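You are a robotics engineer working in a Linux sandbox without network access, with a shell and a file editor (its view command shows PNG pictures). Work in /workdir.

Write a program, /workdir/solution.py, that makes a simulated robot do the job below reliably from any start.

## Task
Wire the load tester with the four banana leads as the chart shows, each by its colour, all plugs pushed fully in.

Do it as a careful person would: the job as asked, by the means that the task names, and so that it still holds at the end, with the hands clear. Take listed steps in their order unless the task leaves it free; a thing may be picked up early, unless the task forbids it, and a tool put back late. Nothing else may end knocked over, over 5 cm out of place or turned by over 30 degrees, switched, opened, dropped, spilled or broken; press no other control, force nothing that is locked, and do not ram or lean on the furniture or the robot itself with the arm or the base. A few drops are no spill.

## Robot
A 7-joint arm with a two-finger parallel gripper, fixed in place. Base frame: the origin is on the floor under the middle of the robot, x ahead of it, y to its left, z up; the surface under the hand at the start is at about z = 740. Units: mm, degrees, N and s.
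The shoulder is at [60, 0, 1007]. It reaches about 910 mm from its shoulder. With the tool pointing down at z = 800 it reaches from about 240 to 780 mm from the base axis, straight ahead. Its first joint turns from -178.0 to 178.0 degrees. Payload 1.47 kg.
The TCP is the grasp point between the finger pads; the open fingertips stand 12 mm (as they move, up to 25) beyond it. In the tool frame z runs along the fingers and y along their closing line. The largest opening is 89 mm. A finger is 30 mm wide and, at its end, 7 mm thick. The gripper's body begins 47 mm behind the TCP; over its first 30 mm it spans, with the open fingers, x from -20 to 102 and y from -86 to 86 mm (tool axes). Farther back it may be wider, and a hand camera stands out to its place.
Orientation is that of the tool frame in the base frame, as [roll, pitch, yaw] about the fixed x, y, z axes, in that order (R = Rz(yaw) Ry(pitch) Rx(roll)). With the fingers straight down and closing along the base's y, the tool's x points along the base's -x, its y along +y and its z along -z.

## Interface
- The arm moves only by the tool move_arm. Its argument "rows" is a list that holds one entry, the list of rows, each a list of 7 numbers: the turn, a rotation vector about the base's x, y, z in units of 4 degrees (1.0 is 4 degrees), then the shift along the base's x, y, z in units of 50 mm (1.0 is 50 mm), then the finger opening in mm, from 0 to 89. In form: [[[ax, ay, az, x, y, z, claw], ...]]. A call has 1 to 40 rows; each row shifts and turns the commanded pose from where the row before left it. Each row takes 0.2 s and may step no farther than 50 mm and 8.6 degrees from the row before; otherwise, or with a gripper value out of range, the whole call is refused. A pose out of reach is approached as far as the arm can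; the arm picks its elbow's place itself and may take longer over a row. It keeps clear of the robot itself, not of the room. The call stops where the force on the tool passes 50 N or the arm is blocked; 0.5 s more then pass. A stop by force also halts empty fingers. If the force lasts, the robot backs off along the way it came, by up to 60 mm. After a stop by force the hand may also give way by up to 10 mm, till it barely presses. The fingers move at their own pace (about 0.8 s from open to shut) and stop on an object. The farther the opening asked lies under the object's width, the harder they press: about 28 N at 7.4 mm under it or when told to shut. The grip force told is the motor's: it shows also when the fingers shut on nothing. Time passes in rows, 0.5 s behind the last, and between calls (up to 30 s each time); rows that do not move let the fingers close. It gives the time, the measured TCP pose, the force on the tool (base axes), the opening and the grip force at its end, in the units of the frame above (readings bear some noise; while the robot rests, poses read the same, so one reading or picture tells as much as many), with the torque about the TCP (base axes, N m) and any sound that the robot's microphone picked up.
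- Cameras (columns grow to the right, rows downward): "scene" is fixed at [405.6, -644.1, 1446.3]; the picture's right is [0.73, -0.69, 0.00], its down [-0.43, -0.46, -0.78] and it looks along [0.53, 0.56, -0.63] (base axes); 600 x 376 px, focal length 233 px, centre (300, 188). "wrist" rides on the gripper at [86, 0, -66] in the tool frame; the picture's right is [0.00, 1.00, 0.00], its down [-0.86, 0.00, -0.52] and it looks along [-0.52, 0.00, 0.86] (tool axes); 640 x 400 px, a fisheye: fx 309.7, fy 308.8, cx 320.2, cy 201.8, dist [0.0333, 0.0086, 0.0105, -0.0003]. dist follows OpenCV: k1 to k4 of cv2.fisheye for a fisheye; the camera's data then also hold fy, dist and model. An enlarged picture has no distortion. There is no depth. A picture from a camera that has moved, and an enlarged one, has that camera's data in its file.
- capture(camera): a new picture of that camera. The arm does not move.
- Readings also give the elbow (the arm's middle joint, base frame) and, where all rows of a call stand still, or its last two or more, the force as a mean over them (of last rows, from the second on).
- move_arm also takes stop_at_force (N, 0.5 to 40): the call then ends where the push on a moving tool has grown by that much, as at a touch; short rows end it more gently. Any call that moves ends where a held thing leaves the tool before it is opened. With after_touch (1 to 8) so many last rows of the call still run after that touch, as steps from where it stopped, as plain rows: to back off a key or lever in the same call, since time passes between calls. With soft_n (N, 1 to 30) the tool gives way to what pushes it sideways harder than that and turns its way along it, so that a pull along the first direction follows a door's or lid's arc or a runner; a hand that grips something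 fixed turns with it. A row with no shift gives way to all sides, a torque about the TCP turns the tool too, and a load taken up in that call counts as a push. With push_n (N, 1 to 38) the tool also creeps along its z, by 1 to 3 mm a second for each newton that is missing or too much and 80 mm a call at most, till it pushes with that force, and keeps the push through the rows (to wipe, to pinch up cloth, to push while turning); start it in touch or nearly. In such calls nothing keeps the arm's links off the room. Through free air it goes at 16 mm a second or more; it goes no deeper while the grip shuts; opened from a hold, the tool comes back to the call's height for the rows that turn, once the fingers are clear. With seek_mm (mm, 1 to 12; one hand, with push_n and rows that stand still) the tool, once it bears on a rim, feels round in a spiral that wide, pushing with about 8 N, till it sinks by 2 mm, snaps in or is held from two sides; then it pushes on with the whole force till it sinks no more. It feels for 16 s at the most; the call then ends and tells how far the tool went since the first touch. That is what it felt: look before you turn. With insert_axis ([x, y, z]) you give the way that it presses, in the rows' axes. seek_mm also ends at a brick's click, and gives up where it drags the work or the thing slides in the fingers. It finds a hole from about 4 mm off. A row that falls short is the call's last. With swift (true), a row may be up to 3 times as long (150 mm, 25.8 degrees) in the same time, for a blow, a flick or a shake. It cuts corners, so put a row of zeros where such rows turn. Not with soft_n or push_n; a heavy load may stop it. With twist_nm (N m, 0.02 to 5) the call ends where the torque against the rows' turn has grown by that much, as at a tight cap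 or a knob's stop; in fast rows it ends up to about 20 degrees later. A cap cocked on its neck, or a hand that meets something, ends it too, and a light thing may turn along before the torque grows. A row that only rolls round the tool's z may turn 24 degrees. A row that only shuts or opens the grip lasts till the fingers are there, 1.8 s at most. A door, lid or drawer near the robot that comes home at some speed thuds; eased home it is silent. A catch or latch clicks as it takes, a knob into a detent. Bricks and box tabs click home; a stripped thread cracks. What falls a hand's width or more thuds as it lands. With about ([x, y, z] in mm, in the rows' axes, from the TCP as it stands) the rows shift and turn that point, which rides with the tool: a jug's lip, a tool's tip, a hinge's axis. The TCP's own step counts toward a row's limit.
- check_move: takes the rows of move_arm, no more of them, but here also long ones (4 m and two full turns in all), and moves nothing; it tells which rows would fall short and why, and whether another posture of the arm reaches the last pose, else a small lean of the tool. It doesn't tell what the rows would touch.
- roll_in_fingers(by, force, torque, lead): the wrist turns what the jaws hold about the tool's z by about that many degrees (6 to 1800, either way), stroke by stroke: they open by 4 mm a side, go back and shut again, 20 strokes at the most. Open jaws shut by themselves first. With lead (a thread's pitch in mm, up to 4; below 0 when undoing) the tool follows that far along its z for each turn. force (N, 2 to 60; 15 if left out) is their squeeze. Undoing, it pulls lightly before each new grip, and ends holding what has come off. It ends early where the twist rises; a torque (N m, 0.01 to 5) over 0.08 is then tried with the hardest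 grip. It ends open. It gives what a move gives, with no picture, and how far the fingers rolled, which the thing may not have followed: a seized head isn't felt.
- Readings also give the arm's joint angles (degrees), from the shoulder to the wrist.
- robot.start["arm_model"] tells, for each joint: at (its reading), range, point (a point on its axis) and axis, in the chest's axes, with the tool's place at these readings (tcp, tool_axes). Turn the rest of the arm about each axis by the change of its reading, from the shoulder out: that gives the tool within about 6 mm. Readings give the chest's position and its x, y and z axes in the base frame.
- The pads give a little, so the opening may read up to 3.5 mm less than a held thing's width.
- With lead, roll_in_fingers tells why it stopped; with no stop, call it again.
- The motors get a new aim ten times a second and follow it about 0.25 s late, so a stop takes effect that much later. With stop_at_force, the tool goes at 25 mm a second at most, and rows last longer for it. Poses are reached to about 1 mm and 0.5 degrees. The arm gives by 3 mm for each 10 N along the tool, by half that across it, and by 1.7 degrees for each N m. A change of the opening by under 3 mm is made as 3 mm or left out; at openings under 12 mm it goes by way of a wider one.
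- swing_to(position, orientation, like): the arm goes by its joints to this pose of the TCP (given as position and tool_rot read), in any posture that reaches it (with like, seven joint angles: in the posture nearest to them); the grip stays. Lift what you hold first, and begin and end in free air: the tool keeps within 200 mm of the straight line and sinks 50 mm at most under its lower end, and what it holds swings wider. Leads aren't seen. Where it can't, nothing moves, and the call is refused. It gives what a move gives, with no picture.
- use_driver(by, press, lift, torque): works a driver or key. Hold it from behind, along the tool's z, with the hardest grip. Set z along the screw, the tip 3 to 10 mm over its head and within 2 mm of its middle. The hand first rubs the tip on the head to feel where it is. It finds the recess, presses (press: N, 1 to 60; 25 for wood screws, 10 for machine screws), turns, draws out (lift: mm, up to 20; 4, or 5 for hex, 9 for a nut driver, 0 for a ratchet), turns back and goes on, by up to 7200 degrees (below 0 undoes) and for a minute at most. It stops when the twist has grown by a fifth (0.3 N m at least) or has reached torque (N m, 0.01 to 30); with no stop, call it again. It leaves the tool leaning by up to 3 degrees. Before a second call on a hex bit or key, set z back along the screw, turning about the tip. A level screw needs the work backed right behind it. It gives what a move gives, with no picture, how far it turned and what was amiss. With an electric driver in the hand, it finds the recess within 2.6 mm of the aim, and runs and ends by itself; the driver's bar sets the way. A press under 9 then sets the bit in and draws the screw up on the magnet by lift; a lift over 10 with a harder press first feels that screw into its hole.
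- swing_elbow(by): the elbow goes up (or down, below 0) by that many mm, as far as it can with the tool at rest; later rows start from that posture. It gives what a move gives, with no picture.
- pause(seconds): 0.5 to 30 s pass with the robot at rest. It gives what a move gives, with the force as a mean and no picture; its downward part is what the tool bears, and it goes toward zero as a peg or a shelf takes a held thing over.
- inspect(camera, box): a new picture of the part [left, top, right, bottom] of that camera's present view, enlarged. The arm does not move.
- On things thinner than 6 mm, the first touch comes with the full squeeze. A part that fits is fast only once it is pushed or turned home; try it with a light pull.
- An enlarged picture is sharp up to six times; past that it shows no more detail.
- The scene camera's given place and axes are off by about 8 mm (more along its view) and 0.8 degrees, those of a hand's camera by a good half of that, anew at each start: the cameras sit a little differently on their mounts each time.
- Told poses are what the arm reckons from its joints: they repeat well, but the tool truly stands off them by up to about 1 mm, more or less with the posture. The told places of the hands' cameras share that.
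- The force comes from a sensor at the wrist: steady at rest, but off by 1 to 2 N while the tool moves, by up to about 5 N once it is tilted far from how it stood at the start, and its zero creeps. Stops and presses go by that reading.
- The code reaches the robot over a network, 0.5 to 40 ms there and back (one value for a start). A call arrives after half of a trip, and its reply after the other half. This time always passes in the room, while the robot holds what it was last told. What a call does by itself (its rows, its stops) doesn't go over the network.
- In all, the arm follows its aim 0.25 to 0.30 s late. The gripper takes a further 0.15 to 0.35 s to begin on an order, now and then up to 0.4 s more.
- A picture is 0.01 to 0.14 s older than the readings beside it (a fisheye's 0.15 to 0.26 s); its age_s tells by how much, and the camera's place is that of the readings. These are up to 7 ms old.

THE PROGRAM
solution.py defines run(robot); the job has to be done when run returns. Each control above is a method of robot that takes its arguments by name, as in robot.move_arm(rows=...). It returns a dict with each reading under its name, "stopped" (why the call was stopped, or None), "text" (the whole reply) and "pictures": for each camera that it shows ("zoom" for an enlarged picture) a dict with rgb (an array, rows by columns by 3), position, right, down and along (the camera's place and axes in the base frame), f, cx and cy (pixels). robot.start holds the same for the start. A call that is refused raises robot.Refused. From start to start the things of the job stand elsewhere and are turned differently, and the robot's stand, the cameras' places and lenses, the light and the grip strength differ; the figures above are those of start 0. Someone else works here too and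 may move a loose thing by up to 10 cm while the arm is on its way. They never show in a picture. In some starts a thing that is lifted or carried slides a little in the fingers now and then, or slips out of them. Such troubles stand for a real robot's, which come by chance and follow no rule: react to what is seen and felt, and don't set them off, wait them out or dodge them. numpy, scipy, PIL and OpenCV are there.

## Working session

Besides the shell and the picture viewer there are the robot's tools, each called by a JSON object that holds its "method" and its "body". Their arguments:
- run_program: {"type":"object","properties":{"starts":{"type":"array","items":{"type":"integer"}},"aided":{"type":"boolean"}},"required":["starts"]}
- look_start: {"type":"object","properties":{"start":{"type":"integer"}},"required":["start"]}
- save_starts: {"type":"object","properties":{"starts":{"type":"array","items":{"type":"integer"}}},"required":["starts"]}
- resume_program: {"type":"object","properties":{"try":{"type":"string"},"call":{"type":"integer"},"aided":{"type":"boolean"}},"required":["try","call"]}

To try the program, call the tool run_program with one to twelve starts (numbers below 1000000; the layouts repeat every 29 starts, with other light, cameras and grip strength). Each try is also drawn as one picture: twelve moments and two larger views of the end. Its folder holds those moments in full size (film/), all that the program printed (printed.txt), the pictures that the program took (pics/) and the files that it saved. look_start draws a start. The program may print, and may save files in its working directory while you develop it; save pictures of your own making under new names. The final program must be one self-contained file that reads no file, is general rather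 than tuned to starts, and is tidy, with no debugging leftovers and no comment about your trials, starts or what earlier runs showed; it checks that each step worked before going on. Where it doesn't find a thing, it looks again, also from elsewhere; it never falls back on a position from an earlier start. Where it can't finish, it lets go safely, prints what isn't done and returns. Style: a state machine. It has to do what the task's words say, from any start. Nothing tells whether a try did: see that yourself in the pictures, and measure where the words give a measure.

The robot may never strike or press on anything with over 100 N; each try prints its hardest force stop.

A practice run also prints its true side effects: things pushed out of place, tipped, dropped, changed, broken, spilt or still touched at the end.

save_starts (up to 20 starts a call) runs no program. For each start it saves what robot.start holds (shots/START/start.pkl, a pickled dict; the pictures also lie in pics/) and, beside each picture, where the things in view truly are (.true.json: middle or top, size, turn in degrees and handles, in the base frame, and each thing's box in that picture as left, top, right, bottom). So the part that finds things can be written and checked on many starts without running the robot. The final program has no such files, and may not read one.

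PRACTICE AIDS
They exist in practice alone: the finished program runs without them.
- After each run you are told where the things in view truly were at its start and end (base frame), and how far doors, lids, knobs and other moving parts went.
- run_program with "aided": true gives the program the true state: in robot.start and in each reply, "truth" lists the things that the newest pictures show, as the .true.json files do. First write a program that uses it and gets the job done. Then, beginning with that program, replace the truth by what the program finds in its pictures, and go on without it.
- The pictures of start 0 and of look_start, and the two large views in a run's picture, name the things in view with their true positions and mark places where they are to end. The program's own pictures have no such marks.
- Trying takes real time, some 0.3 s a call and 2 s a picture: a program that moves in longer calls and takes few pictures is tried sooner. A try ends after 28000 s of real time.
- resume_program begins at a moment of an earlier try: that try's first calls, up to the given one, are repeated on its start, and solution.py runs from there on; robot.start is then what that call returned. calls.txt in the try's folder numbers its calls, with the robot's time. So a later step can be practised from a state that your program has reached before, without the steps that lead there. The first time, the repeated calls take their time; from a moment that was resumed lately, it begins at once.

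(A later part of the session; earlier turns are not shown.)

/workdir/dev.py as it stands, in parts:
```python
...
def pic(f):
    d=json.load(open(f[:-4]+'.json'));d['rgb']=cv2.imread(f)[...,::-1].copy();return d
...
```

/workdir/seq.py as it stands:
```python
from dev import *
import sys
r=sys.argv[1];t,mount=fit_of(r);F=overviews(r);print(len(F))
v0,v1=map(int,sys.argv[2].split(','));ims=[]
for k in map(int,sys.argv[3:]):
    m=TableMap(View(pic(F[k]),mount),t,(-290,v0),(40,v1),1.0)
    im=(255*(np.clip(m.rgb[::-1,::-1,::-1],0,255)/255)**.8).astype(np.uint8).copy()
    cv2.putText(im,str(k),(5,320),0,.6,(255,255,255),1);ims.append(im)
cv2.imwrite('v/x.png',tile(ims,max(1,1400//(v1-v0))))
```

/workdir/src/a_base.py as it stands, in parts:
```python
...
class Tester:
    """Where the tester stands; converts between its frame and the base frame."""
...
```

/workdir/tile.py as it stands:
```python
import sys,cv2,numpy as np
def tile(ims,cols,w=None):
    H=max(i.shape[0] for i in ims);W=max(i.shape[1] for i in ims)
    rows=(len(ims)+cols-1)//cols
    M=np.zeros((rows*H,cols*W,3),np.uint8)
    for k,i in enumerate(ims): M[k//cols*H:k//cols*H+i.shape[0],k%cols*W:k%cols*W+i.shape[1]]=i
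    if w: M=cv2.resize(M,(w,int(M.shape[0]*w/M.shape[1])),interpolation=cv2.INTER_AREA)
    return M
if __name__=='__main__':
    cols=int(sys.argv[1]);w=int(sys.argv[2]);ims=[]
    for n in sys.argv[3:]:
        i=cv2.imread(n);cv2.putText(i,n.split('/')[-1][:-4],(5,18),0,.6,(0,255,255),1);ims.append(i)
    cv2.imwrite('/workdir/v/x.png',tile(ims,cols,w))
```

```bash
cd /workdir; python3 sm.py runs/019_start{5,17,3} | cut -c1-260; cat runs/019_start16/calls.txt; cat runs/019_start16/log.txt | cut -c1-200; ls runs/019_start16/pics; sed -n '/^def read_wiring/,$p' src/b_tester.py
```

```text
--- 019_start5
red(-61,86)-17° s0.0 h[-1.3 0.3 0]0.95 f0.5 snap >1 home 16.9 20 
red(-67,31)-10° s0.0 h[-0.3 0.2 0]0.8 f1.2 snap >2 home 17.0 21 
yel(-95,-200)12° s-0.1 h[-1.3 0.4 0]0.93 f0.8 snap >7 home 17.2 21 
yel(-83,-127)18° sw(0,0) s8.9 FAILED yellow 20.1 
yel(-82,-124)21° sw(22,9) s9.4 FAILED yellow 20.1 
yel(-82,-124)21° sw(18,-14) s9.3 FAILED yellow 20.1 
yel(-82,-124)21° TOW@-135.0(-199,-189) s-0.1 TOW width 2.4 [-230. -205.] FAILED yellow 2.4 
yel(-115,-129)30° sw(20,-11) s0.1 h[-1.6 0.2 0]0.86 f0.5 snap >3 home 17.1 20 
blu(-98,199)20° s0.0 h[-1.0 0.6 -0]0.9 f1.0 snap >5 home 17.0 21 
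blu(-94,173)36° s0.1 h[-2.0 0.6 -0]0.92 f0.4 snap >6 home 16.8 20 
bla(-84,-57)-2° s0.0 h[-0.8 0.1 0]0.88 f0.9 snap >4 home 17.0 21 
bla(-73,-118)-10° sw(24,-4) s-0.1 CARRYSTOP SET DOWN -110 50 0 HOOKED 
bla(-26,-64)-31° TOW@-45.0(-67,-48) s4.0 TOW width 3.6 [-144. -34.] TAUT FAILED black 3.6 
bla(-75,-51)-19° sw(-9,-26) s-0.1 FAILED black 0.0 
bla(-40,-20)-8° TOW@-105.0(-132,22) s-0.1 TOW width 3.2 [-180. 36.] TAUT FAILED black 3.2 
bla(-39,-20)-9° @-18.5 s-0.1 CARRYSTOP SET DOWN -110 50 0 
bla(-24,11)-4° @-34.0 o22 sw(-24,32) s9.6 FAILED black 21.6 HOOKED 
bla(-24,8)-0° @-34.0 sw(-12,20) s12.0 FAILED black 19.6 HOOKED 
bla(-24,-3)-0° TOW@-65.0(-89,-1) s1.3 TOW width 2.4 [-169. -0.] TAUT FAILED black 2.4 
bla(-32,5)9° @-28.0 o22 sw(24,-2) s0.2 SET DOWN -95 50 0 
bla(-71,57)12° s0.0 h[3.1 -0.0 -9]0.79 h[0.1 0.1 -1]0.74 f6.7 h[3.0 0.3 -3]0.79 f2.9 snap >0 home 17.1 21 PRESS width 7.7 >4 short 18.0 36 
seats 0:0.5/0.0 1:0.25/1.0 2:1.0/0.0 3:0.25/1.5 4:1.25/1.0 5:0.75/1.75 4:0.75/0.0 5:0.5/0.75 6:1.0/0.0 7:0.0/1.0
--- 019_start17
blu(-62,186)-2° s0.4 h[-1.4 0.1 1]0.91 f0.2 snap >5 home 17.4 21 
blu(-63,124)41° s0.2 h[-0.6 -0.1 1]0.9 f0.4 snap >6 home 17.1 21 
red(-66,63)16° s0.5 h[-1.9 -0.1 -0]0.92 f0.5 snap >1 home 17.0 21 
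red(-53,7)-18° s0.2 h[-1.6 0.1 0]0.73 f1.2 snap >2 home 17.0 19 
yel(-71,-187)26° s0.5 h[-2.2 0.1 -0]0.9 f-0.4 snap >7 home 17.1 20 
yel(-85,-131)18° sw(-9,-11) s2.9 SET DOWN -140 -30 0 
yel(-131,-20)45° s0.4 h[-1.3 -0.1 0]0.82 f0.5 snap >3 home 17.3 20 
bla(-108,-114)-12° s0.1 h[-0.9 -0.2 4]0.92 h[0.2 0.1 1]0.94 f1.5 snap >4 home 16.8 25 
bla(-84,-11)23° sw(0,0) s0.2 h[2.3 -0.2 2]0.9 f1.0 snap >0 home 17.1 22 PRESS width 7.5 >4 short 18.0 36 
seats 0:0.0/-0.5 1:-0.75/0.5 2:0.75/-0.25 3:-0.25/0.75 4:1.0/-0.25 5:-0.25/1.5 4:0.5/-0.75 5:0.5/0.25 6:1.25/0.5 7:0.25/1.5
--- 019_start3
bla(-70,-92)-17° s-0.1 SET DOWN back 
blu(-80,195)22° s-0.1 h[-1.5 -0.1 0]0.9 f0.9 snap >5 home 16.9 21 
yel(-71,-150)-13° s-0.2 SET DOWN back 
blu(-56,136)46° s-0.1 h[-0.2 0.0 4]0.92 h[0.2 -0.4 0]0.93 f1.2 snap >6 home 16.9 22 
red(-82,-14)-17° sw(0,0) s-0.3 h[-0.4 -0.1 3]0.86 f1.8 snap >2 home 16.9 23 
red(-28,54)-37° TOW@-135.0(-147,110) s3.5 TOW width 2.8 [-181. 125.] FAILED red 2.8 
red(-37,84)-23° @-24.0 o25 s-0.2 SET DOWN -95 180 0 
red(-70,176)-15° o27 sw(-12,-7) s-0.4 h[0.1 -0.9 2]0.77 f2.7 SET DOWN -95 220 0 
red(-36,167)-28° o34 sw(-10,21) s2.1 h[-2.6 -0.0 -1]0.9 f-0.9 snap >1 home 17.7 21 
bla(-55,-42)-15° s-0.1 h[-2.4 -0.3 0]0.9 f0.1 snap >4 home 17.2 21 
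bla(-90,-105)-21° sw(-7,15) s-0.0 h[-0.5 -0.2 1]0.91 f0.9 snap >0 home 17.2 19 
yel(-84,-201)-13° s0.1 h[-1.0 -0.1 1]0.92 f0.4 snap >7 home 17.3 21 FAILED yellow 19.6 FAILED yellow 19.6 
yel(-85,-143)-12° sw(34,-12) s10.0 FAILED yellow 19.9 
yel(-75,-128)0° TOW@-155.0(-216,-172) s-0.2 TOW width 2.4 [-240. -183.] FAILED yellow 2.4 FAILED yellow 20.3 FAILED yellow 20.3 FAILED yellow 20.3 PRESS width 7.3 >6 short 17.4 36 PRESS width 7.3 >7 short 17.4 37 
seats 0:0.0/-0.25 1:-0.5/0.75 2:0.25/0.5 4:0.5/0.25 5:0.0/1.0 6:1.5/0.5 7:0.5/1.5 6:0.75/1.0 0:0.0/-0.5 1:-0.5/0.5 2:0.25/0.5 4:0.5/-0.25 5:-0.75/1.0 6:1.5/0.5 7:0.5/1.5 7:1.5/1.75 0:0.0/-0.25 1:-0.25/0.75 2:0.0/0.25 4:0.25/0.5 5:-0.25/1.25 6:1.25/0.25 7:0.25/
1 7.2 s swing_to
2 9.8 s move_arm
3 9.8 s capture
4 12.0 s move_arm
5 12.1 s inspect
6 13.3 s move_arm
7 13.3 s inspect
8 14.7 s move_arm
9 14.7 s inspect
== find_tester
SWING [ 16.8 -12.1  -1.6 113.7   5.   69.7 149.9]
   move [ 493.3  136.  1080. ] err [-0.4  0.2  0. ] [ 0.2  0.1 -0.1] F [-0.08  0.1   0.11] w 19.9 J [ -1.6  69.7 149.9]  
red sockets 0.5032116
  socket 0 [  0.  203.5 778.4] 0.86
  socket 1 [ -0.  143.2 778.3] 0.88
  socket 2 [  0.   88.  778.2] 0.95
  socket 3 [ -0.   27.8 778.3] 0.95
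  socket 4 [  0.  -27.2 778.3] 0.82
  socket 5 [ -0.  -86.8 778.7] 0.79
  socket 6 [   0.  -141.5  779. ] 0.81
  socket 7 [   0.  -201.3  778.8] 0.83
== read_chart
   move [ 586.4  207.5 1040. ] err [ 0.6 -0.2  0.2] [-0.1  0.3  0.2] F [ 0.61  0.15 -0.01] w 19.9 J [ -1.6  35.8 137.4]  
chart Counter({('black', 'red', 'red', 'yellow', 'black', 'blue', 'blue', 'yellow'): 2})
   move [ 607.9  228.5 1060. ] err [ 0.6  0.  -0.2] [-0.1 -0.1  0.1] F [0.39 0.5  0.14] w 19.9 J [ -0.8  42.2 144.2]  
chart Counter()
   move [ 551.3  229.2 1070. ] err [ 0.4  0.1 -0.1] [ 0.2 -0.2  0. ] F [-0.19  0.03  0.22] w 19.9 J [  0.7  44.1 148.9]  
chart Counter({('black', 'red', 'red', 'yellow', 'black', 'blue', 'blue', 'yellow'): 1})
000_scene.json
000_scene.png
000_wrist.json
000_wrist.png
004_wrist.json
004_wrist.png
006_zoom.json
006_zoom.png
009_zoom.json
009_zoom.png
011_zoom.json
011_zoom.png
def read_wiring(view, tester):
    """The lead colour of each socket, or None. Each wire drops from its terminal, so a line across all
    eight of them meets the colours in the order of the sockets."""
    v, rise = np.meshgrid(np.arange(290, -290, -0.5), np.arange(100, 250, 1.0))
    board = view.sample(tester.world(80 + 0.55 * rise, v, tester.table + rise))
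    paper = np.percentile(board[:, 300:-300].reshape(-1, 3), 70, axis=0)
    relative = board / paper
    shares = np.array([colour_shares(relative)[colour] for colour in COLOURS])
    readings = Counter()
    for row in range(len(board)):
        marks, _ = ndimage.label(relative[row].min(1) < 0.62)
        wires = []
        for (span,) in ndimage.find_objects(marks):
            share = shares[:, row, span].mean(1)
            if 5 <= span.stop - span.start <= 20 and share.max() > 0.3:
                wires.append(COLOURS[share.argmax()])
        if sorted(wires) == sorted(COLOURS * 2):
            readings[tuple(wires)] += 1
    trace("chart", readings)
    wiring, rows = (readings.most_common(1) or [(None, 0)])[0]
    return wiring if rows >= 4 and rows > 0.7 * sum(readings.values()) else None
```

```bash
cd /workdir && python3 - <<'E'
from dev import *
r='runs/019_start16'
t=Tester(793-178*.707+18*.707,410-178*.707-18*.707,45)
ims=[]
for n in ('006','009'):
    P=pic(r+'/pics/%s_zoom.png'%n);ims.append(cv2.resize(P['rgb'][...,::-1],(900,426)))
cv2.imwrite('v/a.png',np.vstack(ims))
E
python3 seq.py runs/019_start5 -270,270 2 3 4 10 11 12 13 14 15 && cp v/x.png v/b.png
```

```text
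22
```

View /workdir/v/a.png

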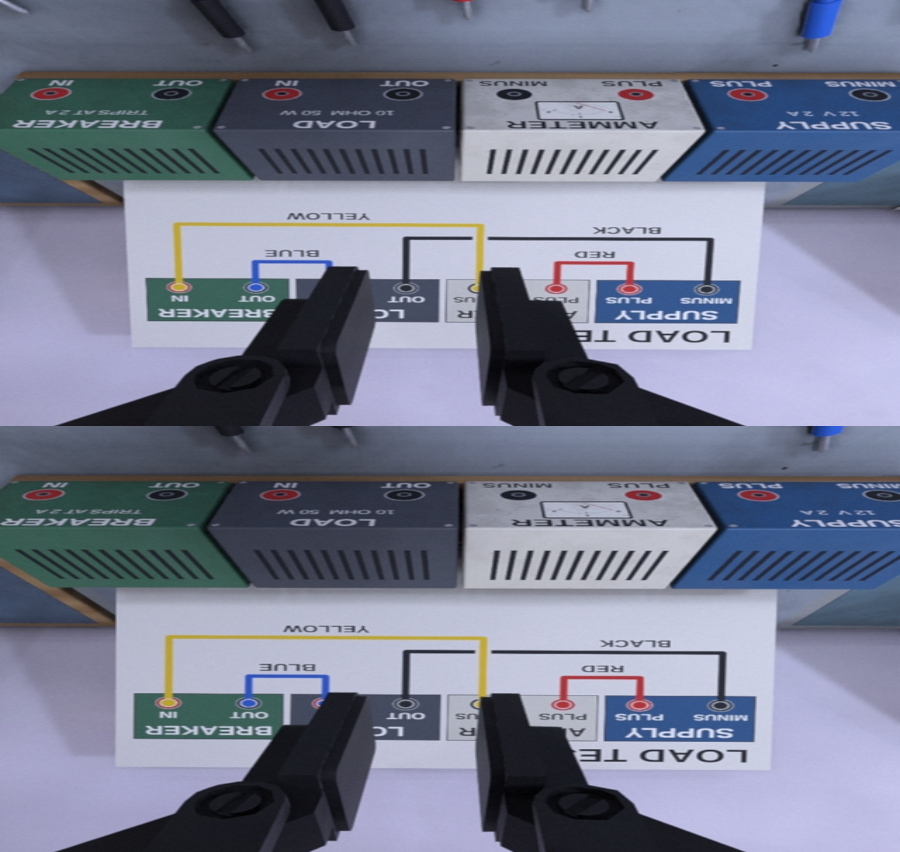

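View /workdir/v/b.png

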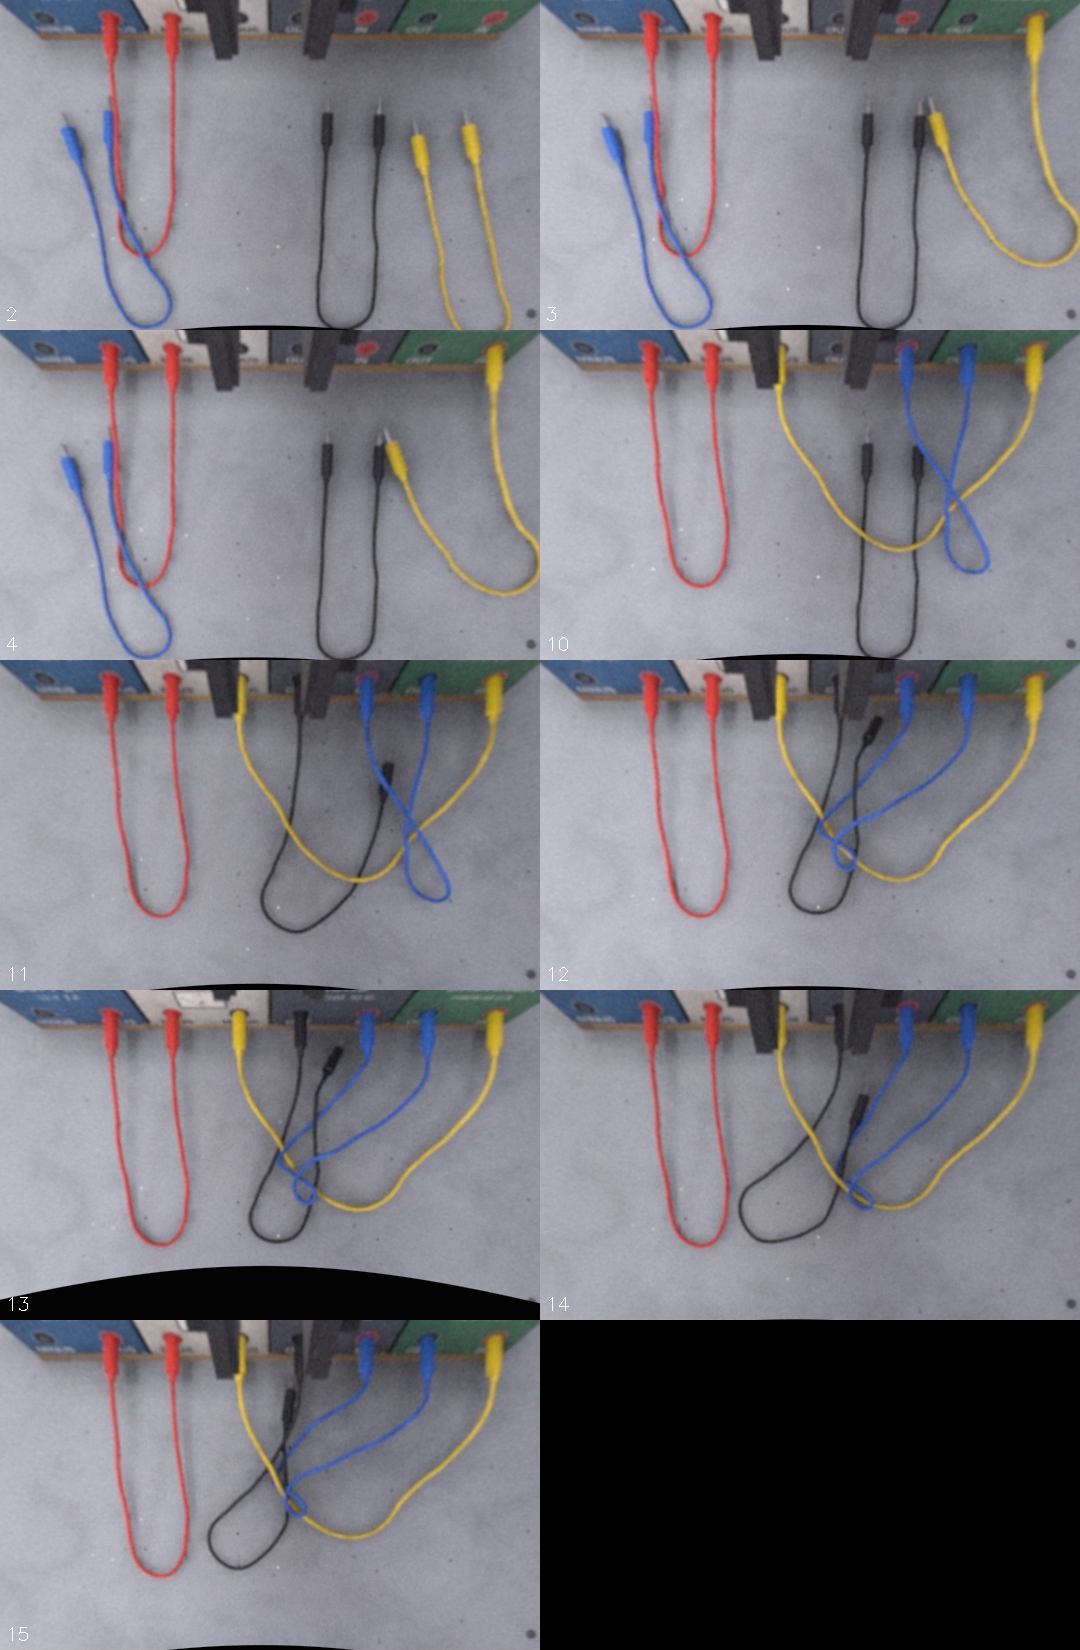

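```bash
cd /workdir && python3 - <<'E'
import re
L=open('runs/019_start5/log.txt').readlines()
st=''
for i,l in enumerate(L):
    if l.startswith('=='): st=l.split()[1]
    if st=='carry' and 'stopped' in l: print(''.join(x[:135].rstrip()+'\n' for x in L[i-3:i+8]))
E
python3 seq.py runs/019_start3 -270,270 0 1 2 3 4 5 6 7 8 9 12 13
```

```text
   move [ 454.4 -275.9  775.6] err [-0.3 -0.5 -0.4] [-0.1  0.  -0. ] F [ 0.8  0.  -0.4] w 12.1 J [-23.3  27.9 138.6]
== carry
   move [ 454.4 -275.9  826. ] err [-1.2 -0.4 -0.3] [-0.1  0.  -0. ] F [ 0.6 -0.1 -1.2] w 11.6 J [-27.5  34.8 143.9]
   move [491.2  41.1 826. ] err [ -18.7 -199.4    1.7] [-0.9 -1.2 -6.6] F [ 1.7 -3.7 -1. ] w 11.6 J [-23.7  29.7 161.9] stopped in row
== set_down
SET DOWN -110 50 0
   move [ 453.2 -111.6  821.7] err [ 18.3 -43.5   6.5] [-1.9 -1.4 -5.6] F [ 2.  -4.7 -1.5] w 11.6 J [-23.6  29.  162.5] stopped in row
   move [ 471.5 -155.1  767.7] err [ 1.2 -0.3 24.8] [ 0.1 -0.   0.1] F [ 1.3 -3.2  0.1] w 11.6 J [-21.9  23.1 157.9] stopped in row 12:
   move [ 471.5 -155.1  767.7] err [ 1.1 -1.4 17.1] [-0.3 -0.4 -0.1] F [ 1.3 -3.   0.6] w 11.6 J [-21.5  21.  157.1] stopped in row 5:
   move [ 472.6 -156.5  785.8] err [ 0.4 -0.1  0. ] [ 0.1 -0.1  0.1] F [ 1.02 -2.67  0.55] w 20.1 J [-21.5  21.1 157. ]
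== survey

   move [ 472.8 -175.7  775.6] err [-0.2  0.1 -0.7] [-0.  -0.1 -0. ] F [-0.3 -0.6 -0.7] w 12.1 J [ -8.7  24.  159.2]
== carry
   move [ 472.8 -175.7  825.7] err [ 0.7  0.  -0.7] [ 0.1 -0.   0. ] F [ 0.3 -0.3 -2.3] w 12.1 J [-10.4  32.4 161.9]
   move [483.6  41.  825.7] err [  -5.8 -156.7   -0.8] [-0.2 -0.5 -6.6] F [ 2.6 -7.8 -3.8] w 12.1 J [ -7.4  30.5 169.5] stopped in row
== set_down
SET DOWN -110 50 0
   move [ 453.3 -111.6  821.7] err [15.4 -7.7  2.5] [-0.7 -0.7 -3.7] F [ 3.8 -8.1 -4.3] w 12.1 J [ -7.7  29.7 165.7] stopped in row 3:
   move [ 468.7 -119.3  767.7] err [-0.1  2.3 28.1] [ 0.1 -0.2  0.3] F [ 1.1 -2.7  0.1] w 12.1 J [ -7.4  24.3 164.3] stopped in row 10:
   move [ 468.7 -119.3  767.7] err [ 0.2  0.7 11.8] [0.2 0.1 0.4] F [ 1.3 -2.6  0.9] w 12.1 J [ -7.2  21.8 162.8] stopped in row 8: the
   move [ 468.9 -118.6  780.5] err [-1.8  1.  -1.1] [0.1 0.7 0. ] F [-0.51 -0.28 -0.32] w 20.7 J [ -7.4  22.8 163.2]
== survey

35
```

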